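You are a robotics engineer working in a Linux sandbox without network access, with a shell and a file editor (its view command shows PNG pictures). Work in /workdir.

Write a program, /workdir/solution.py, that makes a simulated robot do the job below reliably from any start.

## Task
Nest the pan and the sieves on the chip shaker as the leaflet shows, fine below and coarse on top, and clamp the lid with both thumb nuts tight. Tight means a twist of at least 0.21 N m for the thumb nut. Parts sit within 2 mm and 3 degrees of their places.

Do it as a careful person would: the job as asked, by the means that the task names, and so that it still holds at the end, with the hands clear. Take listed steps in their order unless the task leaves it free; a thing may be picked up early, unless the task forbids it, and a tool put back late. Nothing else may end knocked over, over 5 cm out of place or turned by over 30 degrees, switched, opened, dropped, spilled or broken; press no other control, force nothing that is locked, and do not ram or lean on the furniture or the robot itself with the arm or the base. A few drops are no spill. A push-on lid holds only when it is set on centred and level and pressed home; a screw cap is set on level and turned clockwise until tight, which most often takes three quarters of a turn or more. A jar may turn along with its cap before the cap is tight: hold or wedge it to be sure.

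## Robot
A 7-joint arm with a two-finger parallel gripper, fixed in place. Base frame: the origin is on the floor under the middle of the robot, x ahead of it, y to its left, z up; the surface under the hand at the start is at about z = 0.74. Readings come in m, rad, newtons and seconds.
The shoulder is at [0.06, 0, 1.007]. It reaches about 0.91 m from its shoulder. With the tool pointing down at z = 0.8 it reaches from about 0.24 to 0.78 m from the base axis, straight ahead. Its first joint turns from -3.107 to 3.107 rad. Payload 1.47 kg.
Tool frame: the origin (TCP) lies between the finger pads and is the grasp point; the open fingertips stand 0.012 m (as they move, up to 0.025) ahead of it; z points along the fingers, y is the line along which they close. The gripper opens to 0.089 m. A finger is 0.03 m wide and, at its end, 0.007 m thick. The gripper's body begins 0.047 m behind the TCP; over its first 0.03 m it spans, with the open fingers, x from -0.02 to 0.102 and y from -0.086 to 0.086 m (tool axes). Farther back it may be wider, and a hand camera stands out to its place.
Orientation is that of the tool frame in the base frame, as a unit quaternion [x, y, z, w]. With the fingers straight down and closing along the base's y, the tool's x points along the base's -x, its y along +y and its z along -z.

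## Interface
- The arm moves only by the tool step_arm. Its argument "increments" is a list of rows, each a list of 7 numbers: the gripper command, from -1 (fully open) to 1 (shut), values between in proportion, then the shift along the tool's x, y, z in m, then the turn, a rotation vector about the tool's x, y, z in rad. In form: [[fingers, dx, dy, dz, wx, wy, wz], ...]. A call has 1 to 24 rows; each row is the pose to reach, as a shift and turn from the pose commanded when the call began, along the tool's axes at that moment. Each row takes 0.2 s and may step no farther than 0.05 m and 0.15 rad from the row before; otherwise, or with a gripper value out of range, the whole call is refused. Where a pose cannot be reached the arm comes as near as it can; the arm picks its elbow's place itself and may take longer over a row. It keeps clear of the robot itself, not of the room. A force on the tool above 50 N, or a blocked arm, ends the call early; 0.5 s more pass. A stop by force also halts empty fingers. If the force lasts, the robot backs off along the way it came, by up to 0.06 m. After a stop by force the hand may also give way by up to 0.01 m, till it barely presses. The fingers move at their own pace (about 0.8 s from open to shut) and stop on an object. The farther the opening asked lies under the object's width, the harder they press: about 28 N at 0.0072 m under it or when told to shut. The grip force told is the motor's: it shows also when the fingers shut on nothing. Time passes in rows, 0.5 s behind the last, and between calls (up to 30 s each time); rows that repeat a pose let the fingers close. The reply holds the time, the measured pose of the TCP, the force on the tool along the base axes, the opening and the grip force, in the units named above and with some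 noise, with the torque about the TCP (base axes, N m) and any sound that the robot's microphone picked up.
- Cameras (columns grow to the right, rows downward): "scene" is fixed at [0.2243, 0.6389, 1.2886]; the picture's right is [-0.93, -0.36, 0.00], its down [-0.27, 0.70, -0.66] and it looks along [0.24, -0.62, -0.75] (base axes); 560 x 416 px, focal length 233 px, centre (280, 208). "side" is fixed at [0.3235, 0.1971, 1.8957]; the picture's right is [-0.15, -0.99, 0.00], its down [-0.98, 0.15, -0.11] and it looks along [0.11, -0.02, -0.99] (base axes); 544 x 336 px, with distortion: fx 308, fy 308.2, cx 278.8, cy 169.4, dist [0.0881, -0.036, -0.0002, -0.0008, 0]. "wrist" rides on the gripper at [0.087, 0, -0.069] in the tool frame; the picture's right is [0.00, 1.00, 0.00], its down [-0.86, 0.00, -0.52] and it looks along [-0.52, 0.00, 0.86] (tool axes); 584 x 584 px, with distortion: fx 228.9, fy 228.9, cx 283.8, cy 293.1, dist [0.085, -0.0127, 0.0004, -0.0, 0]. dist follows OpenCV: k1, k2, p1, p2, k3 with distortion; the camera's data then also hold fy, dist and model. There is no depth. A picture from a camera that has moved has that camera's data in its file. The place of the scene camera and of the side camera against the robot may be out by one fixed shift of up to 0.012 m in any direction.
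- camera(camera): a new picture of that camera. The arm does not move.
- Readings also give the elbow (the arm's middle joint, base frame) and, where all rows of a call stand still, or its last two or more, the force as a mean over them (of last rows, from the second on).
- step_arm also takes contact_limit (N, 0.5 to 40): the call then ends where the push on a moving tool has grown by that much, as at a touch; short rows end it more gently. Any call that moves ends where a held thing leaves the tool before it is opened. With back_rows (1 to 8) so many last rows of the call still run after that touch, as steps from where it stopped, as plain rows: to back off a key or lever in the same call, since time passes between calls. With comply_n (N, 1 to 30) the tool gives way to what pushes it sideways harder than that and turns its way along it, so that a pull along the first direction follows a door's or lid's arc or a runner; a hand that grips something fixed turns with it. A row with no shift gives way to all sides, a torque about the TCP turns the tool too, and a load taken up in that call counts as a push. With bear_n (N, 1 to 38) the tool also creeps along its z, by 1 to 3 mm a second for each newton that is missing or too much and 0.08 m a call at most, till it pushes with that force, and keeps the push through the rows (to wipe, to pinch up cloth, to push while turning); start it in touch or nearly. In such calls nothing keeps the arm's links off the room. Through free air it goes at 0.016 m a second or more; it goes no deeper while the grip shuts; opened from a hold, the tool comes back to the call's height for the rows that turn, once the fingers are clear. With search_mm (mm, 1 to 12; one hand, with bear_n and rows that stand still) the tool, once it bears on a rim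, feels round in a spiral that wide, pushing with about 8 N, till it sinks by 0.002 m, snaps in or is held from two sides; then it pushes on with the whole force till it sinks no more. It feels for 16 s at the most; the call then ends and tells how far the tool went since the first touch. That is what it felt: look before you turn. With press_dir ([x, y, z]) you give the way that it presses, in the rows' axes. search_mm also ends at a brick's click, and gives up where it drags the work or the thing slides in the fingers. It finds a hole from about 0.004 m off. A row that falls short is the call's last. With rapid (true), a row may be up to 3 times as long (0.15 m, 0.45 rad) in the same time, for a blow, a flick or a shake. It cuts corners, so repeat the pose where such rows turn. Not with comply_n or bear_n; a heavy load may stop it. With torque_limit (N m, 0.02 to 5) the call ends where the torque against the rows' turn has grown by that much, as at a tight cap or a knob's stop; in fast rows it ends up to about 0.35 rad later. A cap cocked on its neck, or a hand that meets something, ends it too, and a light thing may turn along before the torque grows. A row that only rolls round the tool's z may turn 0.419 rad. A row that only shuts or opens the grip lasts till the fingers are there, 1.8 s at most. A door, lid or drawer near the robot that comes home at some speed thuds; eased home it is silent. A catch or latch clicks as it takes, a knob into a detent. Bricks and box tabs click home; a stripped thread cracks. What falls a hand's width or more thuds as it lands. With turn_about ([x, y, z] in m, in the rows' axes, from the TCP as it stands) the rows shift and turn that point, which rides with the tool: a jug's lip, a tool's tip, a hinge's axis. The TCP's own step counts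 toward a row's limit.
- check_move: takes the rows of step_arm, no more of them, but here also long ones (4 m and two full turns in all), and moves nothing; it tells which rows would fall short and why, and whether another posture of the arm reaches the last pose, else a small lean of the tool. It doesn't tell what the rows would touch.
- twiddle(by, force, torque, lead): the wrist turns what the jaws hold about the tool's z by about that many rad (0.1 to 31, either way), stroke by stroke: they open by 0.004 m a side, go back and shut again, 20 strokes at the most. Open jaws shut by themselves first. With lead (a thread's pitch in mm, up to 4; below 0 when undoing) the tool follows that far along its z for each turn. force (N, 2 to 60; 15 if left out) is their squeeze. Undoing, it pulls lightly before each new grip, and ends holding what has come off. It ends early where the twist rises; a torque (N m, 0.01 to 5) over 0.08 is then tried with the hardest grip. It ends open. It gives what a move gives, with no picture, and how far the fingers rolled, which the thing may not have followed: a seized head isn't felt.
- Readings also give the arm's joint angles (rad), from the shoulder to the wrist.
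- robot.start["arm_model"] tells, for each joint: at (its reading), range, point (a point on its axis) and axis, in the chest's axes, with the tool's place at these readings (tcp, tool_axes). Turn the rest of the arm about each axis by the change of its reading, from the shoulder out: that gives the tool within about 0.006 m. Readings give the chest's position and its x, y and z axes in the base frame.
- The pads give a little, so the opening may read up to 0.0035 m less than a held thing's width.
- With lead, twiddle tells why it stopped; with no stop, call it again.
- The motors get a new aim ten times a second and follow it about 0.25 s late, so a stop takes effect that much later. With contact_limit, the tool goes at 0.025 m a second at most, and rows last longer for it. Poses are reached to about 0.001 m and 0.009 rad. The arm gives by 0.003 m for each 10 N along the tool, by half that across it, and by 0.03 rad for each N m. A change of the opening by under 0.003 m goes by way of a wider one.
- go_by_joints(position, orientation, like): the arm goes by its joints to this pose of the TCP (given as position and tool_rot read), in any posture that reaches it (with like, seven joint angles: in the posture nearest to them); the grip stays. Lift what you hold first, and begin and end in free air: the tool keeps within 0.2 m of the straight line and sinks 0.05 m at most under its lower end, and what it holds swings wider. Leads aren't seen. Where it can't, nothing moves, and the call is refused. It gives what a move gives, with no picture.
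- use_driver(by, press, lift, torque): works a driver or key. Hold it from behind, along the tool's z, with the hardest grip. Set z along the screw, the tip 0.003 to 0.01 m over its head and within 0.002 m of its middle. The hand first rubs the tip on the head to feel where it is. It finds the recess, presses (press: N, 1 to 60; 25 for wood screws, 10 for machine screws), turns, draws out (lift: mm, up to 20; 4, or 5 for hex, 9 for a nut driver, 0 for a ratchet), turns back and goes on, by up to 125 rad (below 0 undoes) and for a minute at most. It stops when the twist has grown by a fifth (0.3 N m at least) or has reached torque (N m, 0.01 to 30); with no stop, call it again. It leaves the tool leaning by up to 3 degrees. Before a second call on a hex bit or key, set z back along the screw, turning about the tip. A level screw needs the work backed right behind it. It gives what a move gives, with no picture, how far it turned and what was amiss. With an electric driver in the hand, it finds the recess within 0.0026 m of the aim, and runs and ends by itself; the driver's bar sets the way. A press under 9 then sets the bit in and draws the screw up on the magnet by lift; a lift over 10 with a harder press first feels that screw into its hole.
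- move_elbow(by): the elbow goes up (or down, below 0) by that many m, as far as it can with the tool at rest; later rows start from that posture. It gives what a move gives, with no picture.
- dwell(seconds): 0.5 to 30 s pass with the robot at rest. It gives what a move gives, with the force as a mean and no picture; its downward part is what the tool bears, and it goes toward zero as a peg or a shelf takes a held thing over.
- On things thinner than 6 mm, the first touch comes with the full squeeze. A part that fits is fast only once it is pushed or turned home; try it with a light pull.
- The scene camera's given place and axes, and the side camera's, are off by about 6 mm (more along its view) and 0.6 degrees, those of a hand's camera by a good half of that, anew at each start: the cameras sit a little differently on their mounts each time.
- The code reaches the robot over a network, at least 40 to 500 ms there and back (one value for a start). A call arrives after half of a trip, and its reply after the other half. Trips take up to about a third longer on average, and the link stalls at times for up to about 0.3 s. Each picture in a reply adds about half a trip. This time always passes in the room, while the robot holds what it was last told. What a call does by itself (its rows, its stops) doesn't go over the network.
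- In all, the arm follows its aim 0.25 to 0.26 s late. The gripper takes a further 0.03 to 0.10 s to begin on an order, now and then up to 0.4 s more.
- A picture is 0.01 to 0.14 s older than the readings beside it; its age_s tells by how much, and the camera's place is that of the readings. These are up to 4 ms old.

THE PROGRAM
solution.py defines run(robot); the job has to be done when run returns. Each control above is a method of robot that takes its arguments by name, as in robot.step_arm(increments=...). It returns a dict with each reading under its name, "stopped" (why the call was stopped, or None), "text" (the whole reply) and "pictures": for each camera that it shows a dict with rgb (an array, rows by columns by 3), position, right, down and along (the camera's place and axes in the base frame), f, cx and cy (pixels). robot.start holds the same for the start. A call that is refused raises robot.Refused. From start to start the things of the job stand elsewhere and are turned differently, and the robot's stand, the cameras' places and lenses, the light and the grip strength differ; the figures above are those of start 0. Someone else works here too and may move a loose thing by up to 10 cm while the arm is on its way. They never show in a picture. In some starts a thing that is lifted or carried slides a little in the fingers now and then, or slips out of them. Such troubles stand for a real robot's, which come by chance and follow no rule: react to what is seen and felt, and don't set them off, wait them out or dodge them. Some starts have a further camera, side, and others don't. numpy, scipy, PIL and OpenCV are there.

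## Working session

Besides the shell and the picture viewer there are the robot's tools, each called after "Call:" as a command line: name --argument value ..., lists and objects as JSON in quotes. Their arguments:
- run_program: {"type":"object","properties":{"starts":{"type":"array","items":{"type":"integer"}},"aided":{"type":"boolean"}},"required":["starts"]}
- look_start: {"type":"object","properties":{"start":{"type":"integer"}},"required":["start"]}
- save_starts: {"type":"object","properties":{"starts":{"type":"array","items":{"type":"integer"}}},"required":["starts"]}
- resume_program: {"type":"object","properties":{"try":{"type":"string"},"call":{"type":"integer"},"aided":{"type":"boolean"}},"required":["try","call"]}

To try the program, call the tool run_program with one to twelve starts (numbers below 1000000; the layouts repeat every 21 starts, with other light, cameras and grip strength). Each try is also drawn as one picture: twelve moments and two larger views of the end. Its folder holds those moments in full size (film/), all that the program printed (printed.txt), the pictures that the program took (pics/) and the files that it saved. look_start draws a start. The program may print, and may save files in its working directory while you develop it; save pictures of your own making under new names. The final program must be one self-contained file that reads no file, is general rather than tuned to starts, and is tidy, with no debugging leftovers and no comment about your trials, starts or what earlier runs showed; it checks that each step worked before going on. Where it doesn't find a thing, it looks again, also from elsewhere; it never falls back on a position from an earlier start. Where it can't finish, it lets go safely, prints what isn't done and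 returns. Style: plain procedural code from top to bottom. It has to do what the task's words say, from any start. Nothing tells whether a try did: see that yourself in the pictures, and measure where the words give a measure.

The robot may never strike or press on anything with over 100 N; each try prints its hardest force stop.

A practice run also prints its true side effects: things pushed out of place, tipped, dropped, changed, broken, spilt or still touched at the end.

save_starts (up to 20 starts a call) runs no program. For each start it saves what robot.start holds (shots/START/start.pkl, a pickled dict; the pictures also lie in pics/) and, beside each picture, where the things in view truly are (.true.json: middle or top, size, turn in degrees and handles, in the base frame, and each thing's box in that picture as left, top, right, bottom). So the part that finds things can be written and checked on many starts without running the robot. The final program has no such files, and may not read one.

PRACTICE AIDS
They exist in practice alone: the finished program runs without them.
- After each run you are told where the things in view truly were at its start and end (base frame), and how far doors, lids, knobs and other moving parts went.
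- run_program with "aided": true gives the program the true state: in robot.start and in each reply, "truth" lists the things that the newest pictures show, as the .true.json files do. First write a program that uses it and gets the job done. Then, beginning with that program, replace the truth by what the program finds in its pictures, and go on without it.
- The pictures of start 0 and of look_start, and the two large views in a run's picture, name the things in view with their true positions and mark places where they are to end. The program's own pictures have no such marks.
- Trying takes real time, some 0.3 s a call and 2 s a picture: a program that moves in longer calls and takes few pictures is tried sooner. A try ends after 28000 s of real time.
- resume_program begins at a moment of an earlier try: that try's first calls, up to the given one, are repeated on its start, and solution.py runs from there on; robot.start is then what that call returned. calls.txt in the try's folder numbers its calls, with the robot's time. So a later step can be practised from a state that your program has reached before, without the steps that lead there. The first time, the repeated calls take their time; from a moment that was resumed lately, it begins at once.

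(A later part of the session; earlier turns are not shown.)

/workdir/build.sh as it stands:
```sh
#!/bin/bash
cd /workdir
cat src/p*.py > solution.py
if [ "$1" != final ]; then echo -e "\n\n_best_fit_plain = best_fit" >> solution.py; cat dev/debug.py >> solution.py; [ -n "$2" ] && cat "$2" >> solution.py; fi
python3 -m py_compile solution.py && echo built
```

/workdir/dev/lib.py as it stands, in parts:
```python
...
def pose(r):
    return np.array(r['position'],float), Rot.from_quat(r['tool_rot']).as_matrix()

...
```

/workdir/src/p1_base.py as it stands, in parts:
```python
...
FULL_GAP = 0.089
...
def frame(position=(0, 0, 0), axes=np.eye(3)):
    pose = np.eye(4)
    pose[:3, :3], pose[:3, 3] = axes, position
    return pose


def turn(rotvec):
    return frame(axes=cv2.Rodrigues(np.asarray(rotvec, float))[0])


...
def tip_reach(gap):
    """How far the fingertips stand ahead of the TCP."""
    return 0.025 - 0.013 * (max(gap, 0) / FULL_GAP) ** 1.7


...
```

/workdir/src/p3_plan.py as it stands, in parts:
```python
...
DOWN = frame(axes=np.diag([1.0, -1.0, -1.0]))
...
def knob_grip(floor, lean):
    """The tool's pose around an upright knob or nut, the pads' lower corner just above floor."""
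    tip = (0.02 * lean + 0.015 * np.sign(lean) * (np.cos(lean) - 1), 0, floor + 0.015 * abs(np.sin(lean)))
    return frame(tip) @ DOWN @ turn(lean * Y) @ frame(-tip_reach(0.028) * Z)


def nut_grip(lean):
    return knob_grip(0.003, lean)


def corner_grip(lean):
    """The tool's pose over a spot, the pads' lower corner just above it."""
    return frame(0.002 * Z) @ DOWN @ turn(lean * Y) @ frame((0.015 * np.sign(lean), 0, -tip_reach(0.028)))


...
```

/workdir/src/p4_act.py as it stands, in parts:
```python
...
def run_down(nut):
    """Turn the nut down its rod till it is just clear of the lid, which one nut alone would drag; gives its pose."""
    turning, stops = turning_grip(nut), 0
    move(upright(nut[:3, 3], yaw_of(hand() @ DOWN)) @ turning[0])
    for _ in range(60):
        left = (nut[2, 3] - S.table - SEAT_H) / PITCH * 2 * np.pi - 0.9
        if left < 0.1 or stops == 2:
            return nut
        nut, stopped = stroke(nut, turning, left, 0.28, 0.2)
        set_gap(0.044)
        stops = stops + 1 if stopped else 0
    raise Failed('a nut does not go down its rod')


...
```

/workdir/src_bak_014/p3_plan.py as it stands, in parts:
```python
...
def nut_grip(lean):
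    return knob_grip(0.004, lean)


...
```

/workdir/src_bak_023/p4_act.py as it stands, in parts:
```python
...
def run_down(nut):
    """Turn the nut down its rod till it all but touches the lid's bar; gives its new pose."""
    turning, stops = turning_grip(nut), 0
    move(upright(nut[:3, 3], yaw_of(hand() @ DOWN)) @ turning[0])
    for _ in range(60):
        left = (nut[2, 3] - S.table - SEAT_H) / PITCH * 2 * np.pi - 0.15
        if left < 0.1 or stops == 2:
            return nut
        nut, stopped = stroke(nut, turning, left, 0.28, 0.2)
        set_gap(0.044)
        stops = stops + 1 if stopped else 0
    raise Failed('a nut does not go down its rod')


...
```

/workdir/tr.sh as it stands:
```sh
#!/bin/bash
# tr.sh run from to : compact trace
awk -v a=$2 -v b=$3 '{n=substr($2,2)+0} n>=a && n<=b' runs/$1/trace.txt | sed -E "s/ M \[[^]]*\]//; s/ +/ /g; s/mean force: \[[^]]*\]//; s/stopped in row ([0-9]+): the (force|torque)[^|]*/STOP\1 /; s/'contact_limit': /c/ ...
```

```bash
cd /workdir; ./tr.sh 027_start14 28 38 150; python3 - <<'E'
p='src/p1_base.py'; s=open(p).read()
s=s.replace("/ FULL_GAP) ** 1.7","/ FULL_GAP) ** 3.5")
open(p,'w').write(s)
p='src/p3_plan.py'; s=open(p).read()
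s=s.replace("knob_grip(0.003, lean)","knob_grip(0.004, lean)").replace("frame(0.002 * Z) @ DOWN @ turn(lean * Y)","frame(0.0025 * Z) @ DOWN @ turn(lean * Y)")
open(p,'w').write(s)
p='src/p4_act.py'; s=open(p).read()
s=s.replace("till it is just clear of the lid, which one nut alone would drag; gives its pose.","till it all but touches the lid's bar; gives its new pose.").replace("* 2 * np.pi - 0.9","* 2 * np.pi - 0.5")
open(p,'w').write(s)
E
python3 t11.py $(seq 0 20) | cut -c1-200
```

```text
 63.1 #28 step 24 {c2} <.6229 .2130 .7644 y20.9 t0.2 v> e [-0.5, -0.4, 1.5] F [0.1, -1.0, 0.0] g .0439 
 64.2 #29 step 19 {c2} <.6228 .2131 .7638 y20.9 t0.1 v> e [-0.6, -0.3, 9.7] F [-1.0, -0.2, -0.4] g .0439 STOP2 
 65.5 #30 step 3 <.6228 .2131 .7638 y20.9 t0.2 v> e [-0.1, -0.0, -0.1] F [-0.2, -0.7, -0.1] g .0439 
 66.9 #31 step 3 <.6230 .2135 .7831 y20.9 t0.2 v> e [0.1, 0.4, -0.8] F [0.1, 0.5, 0.6] g .0439 
 68.2 #32 step 2 <.6231 .2135 .7832 y20.9 t0.2 v> e [0.2, 0.4, -0.7] F [-0.5, 0.7, 0.6] g .0294 
 69.9 #33 step 5 <.6224 .2128 .7789 y20.7 t23.0 v> e [1.0, 0.1, 0.8] F [-0.1, 0.7, 0.5] g .0294 
 75.4 #34 step 24 {c2} <.6263 .2145 .7734 y20.7 t23.7 v> e [4.9, 1.8, 6.8] F [0.6, 1.3, -0.1] g .0294 the wrist leant on something, up to 21 N
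 81.0 #35 step 24 {c2} <.6309 .2157 .7735 y20.5 t24.8 v> e [8.1, 2.5, 10.7] F [0.0, -0.2, -0.5] g .0294 stopped in row 24: the arm was blocked (hand o
 82.3 #36 step 3 <.6308 .2156 .7736 y20.5 t24.8 v> e [-0.1, -0.1, -0.0] F [-0.1, 0.2, 0.5] g .0294  | hardest press of base, trunk or arm so far: 44 N
 83.6 #37 step 3 <.6311 .2159 .7936 y20.5 t24.8 v> e [0.2, 0.2, -0.0] F [0.6, -0.6, 0.7] g .0294 hardest press of base, trunk or arm so far: 44 N | st
 84.9 #38 step 2 <.6311 .2159 .7936 y20.5 t24.8 v> e [0.2, 0.2, -0.0] F [-0.4, 0.1, -0.6] g .0435  | hardest press of base, trunk or arm so far: 44 N 
 0 | pan L0.0 c26,14 fine L0.0 c37,14 medi L0.0 c37,20 coar L0.1 c34,17 lid L0.0 c30,29 nut L0.0 c21,21 R3.8 S0.0,3.8 nut L0.1 c23,18 R3.4 S0.0,3.8 5.3s
 1 | pan L0.0 c37,14 fine L0.0 c37,14 medi L0.2 c30,33 coar L0.0 c37,52 lid L0.0 c30,29 nut L0.1 c13,18 R3.8 S0.0,3.8 nut L0.0 c23,17 R3.8 S0.0,3.8 5.2s
 2 | pan L0.1 c16,12 fine L0.0 c37,14 medi L0.3 c26,20 coar L0.0 c37,40 lid L0.0 c30,29 nut L0.0 c23,15 R3.8 S0.0,3.8 nut L0.0 c16,16 R3.8 S0.0,3.8 5.3s
 3 | pan L0.0 c37,11 fine L0.0 c37,14 medi L0.4 c22,15 coar L0.0 c37,16 lid L0.1 c30,26 nut L0.0 c23,21 R3.8 S0.0,3.8 nut L0.3 c22,15 R1.6 S0.4,2.0 5.2s
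 4 | pan L0.1 c34,14 fine L0.0 c37,14 medi L0.0 c37,15 coar L0.0 c37,40 lid L0.0 c30,29 nut L0.0 c23,15 R3.8 S0.0,3.8 nut L0.0 c23,16 R3.8 S0.0,3.8 5.1s
 5 | pan L0.2 c30,14 fine L0.0 c37,14 medi L0.6 c14,20 coar L0.0 c37,40 lid L0.0 c30,29 nut L0.0 c16,15 R3.8 S0.0,3.8 nut L0.0 c23,16 R3.8 S0.0,3.8 5.0s
 6 | pan L0.0 c37,14 fine L0.0 c33,13 medi L0.3 c26,20 coar L0.0 c37,17 lid L0.0 c30,29 nut FAIL nut L0.0 c23,21 R3.8 S0.0,3.8 6.4s
 7 | pan L0.0 c37,14 fine L0.1 c20,13 medi L0.0 c37,20 coar L0.0 c37,17 lid L0.0 c30,29 nut L0.0 c8,21 R3.8 S0.0,3.8 nut L0.0 c23,21 R3.8 S0.0,3.8 5.8s
 8 | pan L0.0 c37,14 fine L0.0 c37,13 medi L0.6 c11,15 coar L0.0 c37,16 lid L0.0 c30,29 nut L0.0 c23,20 R3.8 S0.0,3.8 nut L0.0 c23,20 R3.8 S0.0,3.8 5.1s
 9 | pan L0.0 c37,14 fine L0.0 c37,14 medi L0.0 c37,33 coar L0.0 c29,42 lid L0.0 c30,29 nut L0.0 c23,17 R3.8 S0.0,3.8 nut L0.0 c23,18 R3.8 S0.0,3.8 3.8s
10 | pan L0.0 c22,14 fine L0.0 c37,14 medi L0.2 c30,33 coar L0.0 c37,52 lid L0.0 c30,29 nut L0.2 c23,21 R2.0 S0.2,2.0 nut L0.0 c23,15 R3.8 S0.0,3.8 4.4s
11 | pan L0.2 c30,14 fine L0.0 c37,14 medi L0.0 c37,33 coar L0.0 c37,42 lid L0.0 c30,29 nut L0.1 c23,21 R2.6 S0.1,2.6 nut L0.0 c23,16 R3.8 S0.0,3.8 4.3s
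12 | pan L0.4 c22,14 fine L0.0 c37,14 medi L0.0 c21,15 coar L0.0 c37,40 lid L0.0 c30,29 nut L0.1 c12,17 R3.8 S0.0,3.8 nut L0.1 c23,16 R3.8 S0.0,3.8 4.5s
13 | pan L0.0 c37,14 fine L0.0 c37,14 medi L0.0 c31,33 coar L0.1 c34,42 lid L0.0 c30,29 nut L0.0 c23,18 R3.8 S0.0,3.8 nut L0.0 c23,17 R3.8 S0.0,3.8 4.2s
14 | pan L0.0 c37,14 fine L0.1 c34,13 medi L0.0 c37,20 coar L0.0 c37,16 lid L0.0 c30,29 nut L0.0 c23,21 R3.8 S0.0,3.8 nut L0.0 c23,21 R3.8 S0.0,3.8 5.4s
15 | pan L0.0 c37,14 fine L0.0 c37,14 medi L0.0 c37,33 coar L0.0 c37,42 lid L0.0 c30,29 nut L0.2 c15,21 R2.6 S0.1,2.2 nut L0.0 c23,16 R3.8 S0.0,3.8 4.7s
16 | pan L0.0 c37,14 fine L0.0 c33,14 medi L0.0 c37,20 coar L0.0 c37,32 lid L0.0 c30,29 nut L0.2 c23,16 R2.6 S0.1,2.2 nut L0.0 c23,21 R3.8 S0.0,3.8 5.0s
17 | pan L0.0 c37,14 fine L0.3 c26,13 medi L0.0 c37,20 coar L0.0 c37,16 lid L0.0 c30,29 nut L0.0 c23,21 R3.8 S0.0,3.8 nut L0.0 c23,20 R3.8 S0.0,3.8 5.6s
18 | pan L0.1 c34,14 fine L0.0 c37,14 medi L0.0 c37,15 coar L0.0 c37,40 lid L0.0 c30,29 nut L0.0 c14,16 R3.8 S0.0,3.8 nut L0.0 c23,15 R3.8 S0.0,3.8 6.4s
19 | pan L0.2 c30,14 fine L0.0 c37,14 medi L0.0 c31,33 coar L0.0 c37,42 lid L0.0 c30,29 nut L0.0 c23,17 R3.8 S0.0,3.8 nut L0.0 c23,18 R3.8 S0.0,3.8 5.0s
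20 | pan L0.0 c37,14 fine L0.0 c37,14 medi L0.0 c37,32 coar L0.0 c37,42 lid L0.0 c30,29 nut L0.0 c14,19 R3.8 S0.0,3.8 nut L0.0 c17,20 R3.8 S0.0,3.8 4.6s
```

```bash
cd /workdir; ./build.sh
```

```text
built
```

Call:
run_program --starts '[40,41,42,43,44,45,46,47,48,49,50,51]' --aided true

```text
start 40: the program ran to its end; ended at 757 s after 442 calls; force stops 0; side effects: none; picture: runs/028_start40/film.png
truly, at the start (base frame, m): chip shaker middle [0.495, -0.055, 0.844], turned -168.0 degrees; catch pan middle [0.767, -0.336, 0.761], turned 162.0 degrees; fine sieve middle [0.688, 0.121, 0.761], turned 135.0 degrees; medium sieve middle [0.431, -0.471, 0.761], turned 114.0 degrees; coarse sieve middle [0.7, -0.101, 0.761], turned -111.0 degrees; clamp lid middle [0.495, 0.184, 0.755], turned -63.0 degrees; thumb nut middle [0.54, -0.451, 0.748], turned -60.0 degrees; thumb nut middle [0.559, -0.291, 0.748], turned 147.0 degrees
truly, at the end (base frame, m): chip shaker middle [0.495, -0.055, 0.844], turned -168.0 degrees; catch pan middle [0.496, -0.056, 0.807], turned 113.0 degrees; fine sieve middle [0.495, -0.055, 0.841], turned 120.0 degrees; medium sieve middle [0.496, -0.055, 0.875], turned 167.0 degrees; coarse sieve middle [0.495, -0.055, 0.909], turned -114.0 degrees; clamp lid middle [0.495, -0.056, 0.945], turned -168.0 degrees; thumb nut middle [0.425, -0.071, 0.944], turned 47.0 degrees; thumb nut middle [0.566, -0.04, 0.944], turned -120.0 degrees
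Done: the stack is nested and both nuts are tight.
end t 756.7 views 63 cpu 30

start 41: the program ran to its end; ended at 679 s after 415 calls; force stops 0; side effects: none; picture: runs/028_start41/film.png
truly, at the start (base frame, m): chip shaker middle [0.571, 0.042, 0.844], turned -13.0 degrees; catch pan middle [0.661, -0.213, 0.761], turned 137.0 degrees; fine sieve middle [0.556, 0.241, 0.761], turned -101.0 degrees; medium sieve middle [0.42, -0.18, 0.761], turned 104.0 degrees; coarse sieve middle [0.665, 0.382, 0.761], turned 160.0 degrees; clamp lid middle [0.351, 0.32, 0.755], turned -83.0 degrees; thumb nut middle [0.737, 0.111, 0.748], turned -169.0 degrees; thumb nut middle [0.421, 0.122, 0.748], turned 178.0 degrees
truly, at the end (base frame, m): chip shaker middle [0.571, 0.042, 0.844], turned -13.0 degrees; catch pan middle [0.572, 0.042, 0.807], turned 124.0 degrees; fine sieve middle [0.571, 0.042, 0.841], turned -138.0 degrees; medium sieve middle [0.572, 0.042, 0.875], turned 134.0 degrees; coarse sieve middle [0.571, 0.042, 0.909], turned 117.0 degrees; clamp lid middle [0.572, 0.043, 0.945], turned -13.0 degrees; thumb nut middle [0.641, 0.025, 0.944], turned -112.0 degrees; thumb nut middle [0.501, 0.059, 0.944], turned 130.0 degrees; leaflet middle [0.897, -0.003, 0.873], turned -88.0 degrees
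Done: the stack is nested and both nuts are tight.
end t 678.6 views 63 cpu 30

start 42: the program ran to its end; ended at 648 s after 426 calls; force stops 0; side effects: none; picture: runs/028_start42/film.png
truly, at the start (base frame, m): chip shaker middle [0.674, 0.108, 0.844], turned 137.0 degrees; catch pan middle [0.679, -0.118, 0.761], turned -83.0 degrees; fine sieve middle [0.409, 0.519, 0.761], turned 47.0 degrees; medium sieve middle [0.64, -0.309, 0.761], turned -22.0 degrees; coarse sieve middle [0.728, 0.377, 0.761], turned -45.0 degrees; clamp lid middle [0.53, 0.349, 0.755], turned -14.0 degrees; thumb nut middle [0.493, 0.047, 0.748], turned -170.0 degrees; thumb nut middle [0.385, -0.18, 0.748], turned -145.0 degrees
truly, at the end (base frame, m): chip shaker middle [0.674, 0.108, 0.844], turned 137.0 degrees; catch pan middle [0.674, 0.108, 0.807], turned -125.0 degrees; fine sieve middle [0.675, 0.108, 0.841], turned -27.0 degrees; medium sieve middle [0.674, 0.107, 0.875], turned 11.0 degrees; coarse sieve middle [0.674, 0.108, 0.909], turned 19.0 degrees; clamp lid middle [0.675, 0.109, 0.945], turned -43.0 degrees; thumb nut middle [0.727, 0.059, 0.944], turned -87.0 degrees; thumb nut middle [0.622, 0.157, 0.944], turned -44.0 degrees; leaflet middle [0.928, 0.174, 0.873], turned -90.0 degrees
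Done: the stack is nested and both nuts are tight.
end t 648.1 views 61 cpu 31

start 43: the program ran to its end; ended at 632 s after 412 calls; force stops 0; side effects: none; picture: runs/028_start43/film.png
truly, at the start (base frame, m): chip shaker middle [0.483, 0.293, 0.844], turned 46.0 degrees; catch pan middle [0.737, 0.316, 0.761], turned -90.0 degrees; fine sieve middle [0.221, 0.618, 0.761], turned -2.0 degrees; medium sieve middle [0.828, 0.092, 0.761], turned -136.0 degrees; coarse sieve middle [0.518, 0.541, 0.761], turned -141.0 degrees; clamp lid middle [0.261, 0.422, 0.755], turned 33.0 degrees; thumb nut middle [0.671, 0.187, 0.748], turned 145.0 degrees; thumb nut middle [0.657, 0.387, 0.748], turned 67.0 degrees
truly, at the end (base frame, m): chip shaker middle [0.483, 0.293, 0.844], turned 46.0 degrees; catch pan middle [0.483, 0.293, 0.807], turned 18.0 degrees; fine sieve middle [0.483, 0.294, 0.841], turned -45.0 degrees; medium sieve middle [0.483, 0.294, 0.875], turned -45.0 degrees; coarse sieve middle [0.483, 0.294, 0.909], turned -171.0 degrees; clamp lid middle [0.483, 0.293, 0.945], turned -134.0 degrees; thumb nut middle [0.433, 0.242, 0.944], turned -120.0 degrees; thumb nut middle [0.534, 0.345, 0.944], turned 96.0 degrees
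Done: the stack is nested and both nuts are tight.
end t 632.2 views 61 cpu 30

start 44: the program ran to its end; ended at 345 s after 202 calls; force stops 0; side effects: none; picture: runs/028_start44/film.png
truly, at the start (base frame, m): chip shaker middle [0.47, -0.367, 0.844], turned 175.0 degrees; catch pan middle [0.649, -0.476, 0.761], turned 88.0 degrees; fine sieve middle [0.603, 0.085, 0.761], turned -95.0 degrees; medium sieve middle [0.503, -0.677, 0.761], turned -3.0 degrees; coarse sieve middle [0.763, -0.075, 0.761], turned -119.0 degrees; clamp lid middle [0.343, -0.129, 0.755], turned 69.0 degrees; thumb nut middle [0.616, -0.311, 0.748], turned -163.0 degrees; thumb nut middle [0.424, -0.537, 0.748], turned -74.0 degrees
truly, at the end (base frame, m): chip shaker middle [0.47, -0.367, 0.844], turned 175.0 degrees; catch pan middle [0.469, -0.367, 0.807], turned 39.0 degrees; fine sieve middle [0.469, -0.368, 0.841], turned -123.0 degrees; medium sieve middle [0.546, -0.761, 0.761], turned -3.0 degrees; coarse sieve middle [0.763, -0.075, 0.761], turned -119.0 degrees; clamp lid middle [0.343, -0.129, 0.755], turned 69.0 degrees; thumb nut middle [0.616, -0.311, 0.748], turned -163.0 degrees; thumb nut middle [0.424, -0.537, 0.748], turned -74.0 degrees
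Stopped: the medium sieve does not stay where it is seen. Not done: fitting the medium sieve, fitting the coarse sieve, fitting the lid, fitting the nut, fitting the nut, clamping the lid
end t 344.5 views 71 cpu 78

start 45: the program ran to its end; ended at 971 s after 499 calls; force stops 0; side effects: none; picture: runs/028_start45/film.png
truly, at the start (base frame, m): chip shaker middle [0.678, -0.291, 0.844], turned 101.0 degrees; catch pan middle [0.397, -0.44, 0.761], turned 130.0 degrees; fine sieve middle [0.635, 0.22, 0.761], turned -12.0 degrees; medium sieve middle [0.643, -0.588, 0.761], turned -147.0 degrees; coarse sieve middle [0.63, -0.011, 0.761], turned 159.0 degrees; clamp lid middle [0.354, -0.014, 0.755], turned -160.0 degrees; thumb nut middle [0.407, -0.218, 0.748], turned 36.0 degrees; thumb nut middle [0.454, -0.136, 0.748], turned 168.0 degrees
truly, at the end (base frame, m): chip shaker middle [0.678, -0.291, 0.844], turned 101.0 degrees; catch pan middle [0.678, -0.292, 0.807], turned 112.0 degrees; fine sieve middle [0.679, -0.292, 0.841], turned -88.0 degrees; medium sieve middle [0.679, -0.291, 0.875], turned -89.0 degrees; coarse sieve middle [0.678, -0.292, 0.909], turned -160.0 degrees; clamp lid middle [0.679, -0.292, 0.945], turned -79.0 degrees; thumb nut middle [0.693, -0.362, 0.944], turned 59.0 degrees; thumb nut middle [0.664, -0.221, 0.944], turned -111.0 degrees; leaflet middle [0.89, -0.311, 0.873], turned -92.0 degrees
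Done: the stack is nested and both nuts are tight.
end t 970.7 views 75 cpu 52

start 46: the program ran to its end; ended at 698 s after 405 calls; force stops 0; side effects: none; picture: runs/028_start46/film.png
truly, at the start (base frame, m): chip shaker middle [0.243, -0.366, 0.844], turned 152.0 degrees; catch pan middle [0.615, -0.51, 0.761], turned -178.0 degrees; fine sieve middle [0.739, -0.158, 0.761], turned 132.0 degrees; medium sieve middle [0.265, -0.677, 0.761], turned 36.0 degrees; coarse sieve middle [0.509, -0.373, 0.761], turned -36.0 degrees; clamp lid middle [0.474, -0.15, 0.755], turned 65.0 degrees; thumb nut middle [0.401, -0.6, 0.748], turned -139.0 degrees; thumb nut middle [0.317, -0.559, 0.748], turned 129.0 degrees
truly, at the end (base frame, m): chip shaker middle [0.244, -0.366, 0.844], turned 152.0 degrees; catch pan middle [0.244, -0.367, 0.807], turned -84.0 degrees; fine sieve middle [0.244, -0.366, 0.841], turned 89.0 degrees; medium sieve middle [0.244, -0.367, 0.875], turned 53.0 degrees; coarse sieve middle [0.244, -0.367, 0.909], turned -63.0 degrees; clamp lid middle [0.242, -0.366, 0.945], turned -28.0 degrees; thumb nut middle [0.18, -0.332, 0.944], turned -69.0 degrees; thumb nut middle [0.307, -0.4, 0.944], turned -144.0 degrees
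Done: the stack is nested and both nuts are tight.
end t 697.3 views 61 cpu 29

start 47: the program ran to its end; ended at 498 s after 288 calls; force stops 0; side effects: none; picture: runs/028_start47/film.png
truly, at the start (base frame, m): chip shaker middle [0.509, -0.169, 0.844], turned -166.0 degrees; catch pan middle [0.746, -0.393, 0.761], turned 178.0 degrees; fine sieve middle [0.584, 0.0, 0.761], turned -2.0 degrees; medium sieve middle [0.689, -0.59, 0.761], turned -137.0 degrees; coarse sieve middle [0.751, -0.004, 0.761], turned -158.0 degrees; clamp lid middle [0.384, 0.049, 0.755], turned 93.0 degrees; thumb nut middle [0.37, -0.309, 0.748], turned -35.0 degrees; thumb nut middle [0.32, -0.405, 0.748], turned -169.0 degrees
truly, at the end (base frame, m): chip shaker middle [0.509, -0.169, 0.844], turned -166.0 degrees; catch pan middle [0.508, -0.168, 0.807], turned -47.0 degrees; fine sieve middle [0.509, -0.169, 0.841], turned -1.0 degrees; medium sieve middle [0.755, -0.629, 0.761], turned -145.0 degrees; coarse sieve middle [0.751, -0.004, 0.761], turned -158.0 degrees; clamp lid middle [0.384, 0.049, 0.755], turned 93.0 degrees; thumb nut middle [0.37, -0.309, 0.748], turned -35.0 degrees; thumb nut middle [0.32, -0.405, 0.748], turned -169.0 degrees
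Stopped: the medium sieve does not stay where it is seen. Not done: fitting the medium sieve, fitting the coarse sieve, fitting the lid, fitting the nut, fitting the nut, clamping the lid
end t 497.2 views 119 cpu 135

start 48: the program ran to its end; ended at 839 s after 448 calls; force stops 0; side effects: none; picture: runs/028_start48/film.png
truly, at the start (base frame, m): chip shaker middle [0.623, -0.205, 0.844], turned -80.0 degrees; catch pan middle [0.311, -0.328, 0.761], turned -79.0 degrees; fine sieve middle [0.727, 0.136, 0.761], turned -13.0 degrees; medium sieve middle [0.689, -0.515, 0.761], turned -81.0 degrees; coarse sieve middle [0.732, -0.003, 0.761], turned -103.0 degrees; clamp lid middle [0.393, -0.03, 0.755], turned 148.0 degrees; thumb nut middle [0.424, -0.154, 0.748], turned 176.0 degrees; thumb nut middle [0.767, -0.307, 0.748], turned -64.0 degrees
truly, at the end (base frame, m): chip shaker middle [0.623, -0.205, 0.844], turned -80.0 degrees; catch pan middle [0.623, -0.205, 0.807], turned -129.0 degrees; fine sieve middle [0.624, -0.205, 0.841], turned -33.0 degrees; medium sieve middle [0.624, -0.205, 0.875], turned -162.0 degrees; coarse sieve middle [0.624, -0.205, 0.909], turned -122.0 degrees; clamp lid middle [0.623, -0.205, 0.945], turned 100.0 degrees; thumb nut middle [0.611, -0.134, 0.944], turned -103.0 degrees; thumb nut middle [0.636, -0.276, 0.944], turned 35.0 degrees; leaflet middle [0.952, -0.014, 0.873], turned -90.0 degrees
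Done: the stack is nested and both nuts are tight.
end t 838.1 views 65 cpu 39

start 49: the program ran to its end; ended at 866 s after 446 calls; force stops 0; side effects: none; picture: runs/028_start49/film.png
truly, at the start (base frame, m): chip shaker middle [0.412, -0.489, 0.844], turned -137.0 degrees; catch pan middle [0.292, -0.636, 0.761], turned -156.0 degrees; fine sieve middle [0.564, -0.559, 0.761], turned 59.0 degrees; medium sieve middle [0.099, -0.575, 0.761], turned -131.0 degrees; coarse sieve middle [0.665, -0.291, 0.761], turned -177.0 degrees; clamp lid middle [0.424, -0.203, 0.755], turned -41.0 degrees; thumb nut middle [0.332, -0.382, 0.748], turned 134.0 degrees; thumb nut middle [0.238, -0.369, 0.748], turned -134.0 degrees
truly, at the end (base frame, m): chip shaker middle [0.412, -0.489, 0.844], turned -137.0 degrees; catch pan middle [0.411, -0.49, 0.807], turned 141.0 degrees; fine sieve middle [0.411, -0.49, 0.841], turned 86.0 degrees; medium sieve middle [0.412, -0.489, 0.875], turned -149.0 degrees; coarse sieve middle [0.412, -0.488, 0.909], turned 122.0 degrees; clamp lid middle [0.413, -0.489, 0.945], turned -136.0 degrees; thumb nut middle [0.464, -0.439, 0.944], turned -73.0 degrees; thumb nut middle [0.359, -0.538, 0.944], turned -61.0 degrees; leaflet middle [0.718, -0.694, 0.873], turned -139.0 degrees
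Done: the stack is nested and both nuts are tight.
end t 865.5 views 63 cpu 31

start 50: the program ran to its end; ended at 723 s after 442 calls; force stops 0; side effects: none; picture: runs/028_start50/film.png
truly, at the start (base frame, m): chip shaker middle [0.383, -0.402, 0.844], turned 13.0 degrees; catch pan middle [0.641, -0.284, 0.761], turned 140.0 degrees; fine sieve middle [0.739, 0.166, 0.761], turned -25.0 degrees; medium sieve middle [0.727, -0.569, 0.761], turned -114.0 degrees; coarse sieve middle [0.683, -0.06, 0.761], turned -51.0 degrees; clamp lid middle [0.446, 0.041, 0.755], turned -100.0 degrees; thumb nut middle [0.463, -0.19, 0.748], turned 102.0 degrees; thumb nut middle [0.576, -0.146, 0.748], turned 10.0 degrees
truly, at the end (base frame, m): chip shaker middle [0.383, -0.402, 0.844], turned 13.0 degrees; catch pan middle [0.384, -0.402, 0.807], turned -163.0 degrees; fine sieve middle [0.384, -0.402, 0.841], turned -42.0 degrees; medium sieve middle [0.383, -0.402, 0.875], turned -177.0 degrees; coarse sieve middle [0.383, -0.402, 0.909], turned -96.0 degrees; clamp lid middle [0.383, -0.402, 0.945], turned -168.0 degrees; thumb nut middle [0.454, -0.386, 0.944], turned 169.0 degrees; thumb nut middle [0.313, -0.418, 0.944], turned 25.0 degrees
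Done: the stack is nested and both nuts are tight.
end t 722.8 views 74 cpu 59

start 51: the program ran to its end; ended at 743 s after 404 calls; force stops 0; side effects: none; picture: runs/028_start51/film.png
truly, at the start (base frame, m): chip shaker middle [0.559, 0.118, 0.844], turned -147.0 degrees; catch pan middle [0.729, -0.155, 0.761], turned -92.0 degrees; fine sieve middle [0.675, 0.348, 0.761], turned -130.0 degrees; medium sieve middle [0.628, -0.392, 0.761], turned 177.0 degrees; coarse sieve middle [0.781, 0.061, 0.761], turned -35.0 degrees; clamp lid middle [0.486, 0.31, 0.755], turned 0.0 degrees; thumb nut middle [0.579, -0.193, 0.748], turned 38.0 degrees; thumb nut middle [0.557, -0.092, 0.748], turned -33.0 degrees
truly, at the end (base frame, m): chip shaker middle [0.559, 0.118, 0.844], turned -147.0 degrees; catch pan middle [0.559, 0.117, 0.807], turned -59.0 degrees; fine sieve middle [0.56, 0.117, 0.841], turned -144.0 degrees; medium sieve middle [0.559, 0.117, 0.875], turned -121.0 degrees; coarse sieve middle [0.559, 0.118, 0.909], turned -62.0 degrees; clamp lid middle [0.56, 0.118, 0.945], turned -146.0 degrees; thumb nut middle [0.499, 0.078, 0.944], turned 131.0 degrees; thumb nut middle [0.62, 0.157, 0.944], turned 76.0 degrees
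Done: the stack is nested and both nuts are tight.
end t 742.7 views 61 cpu 29
```

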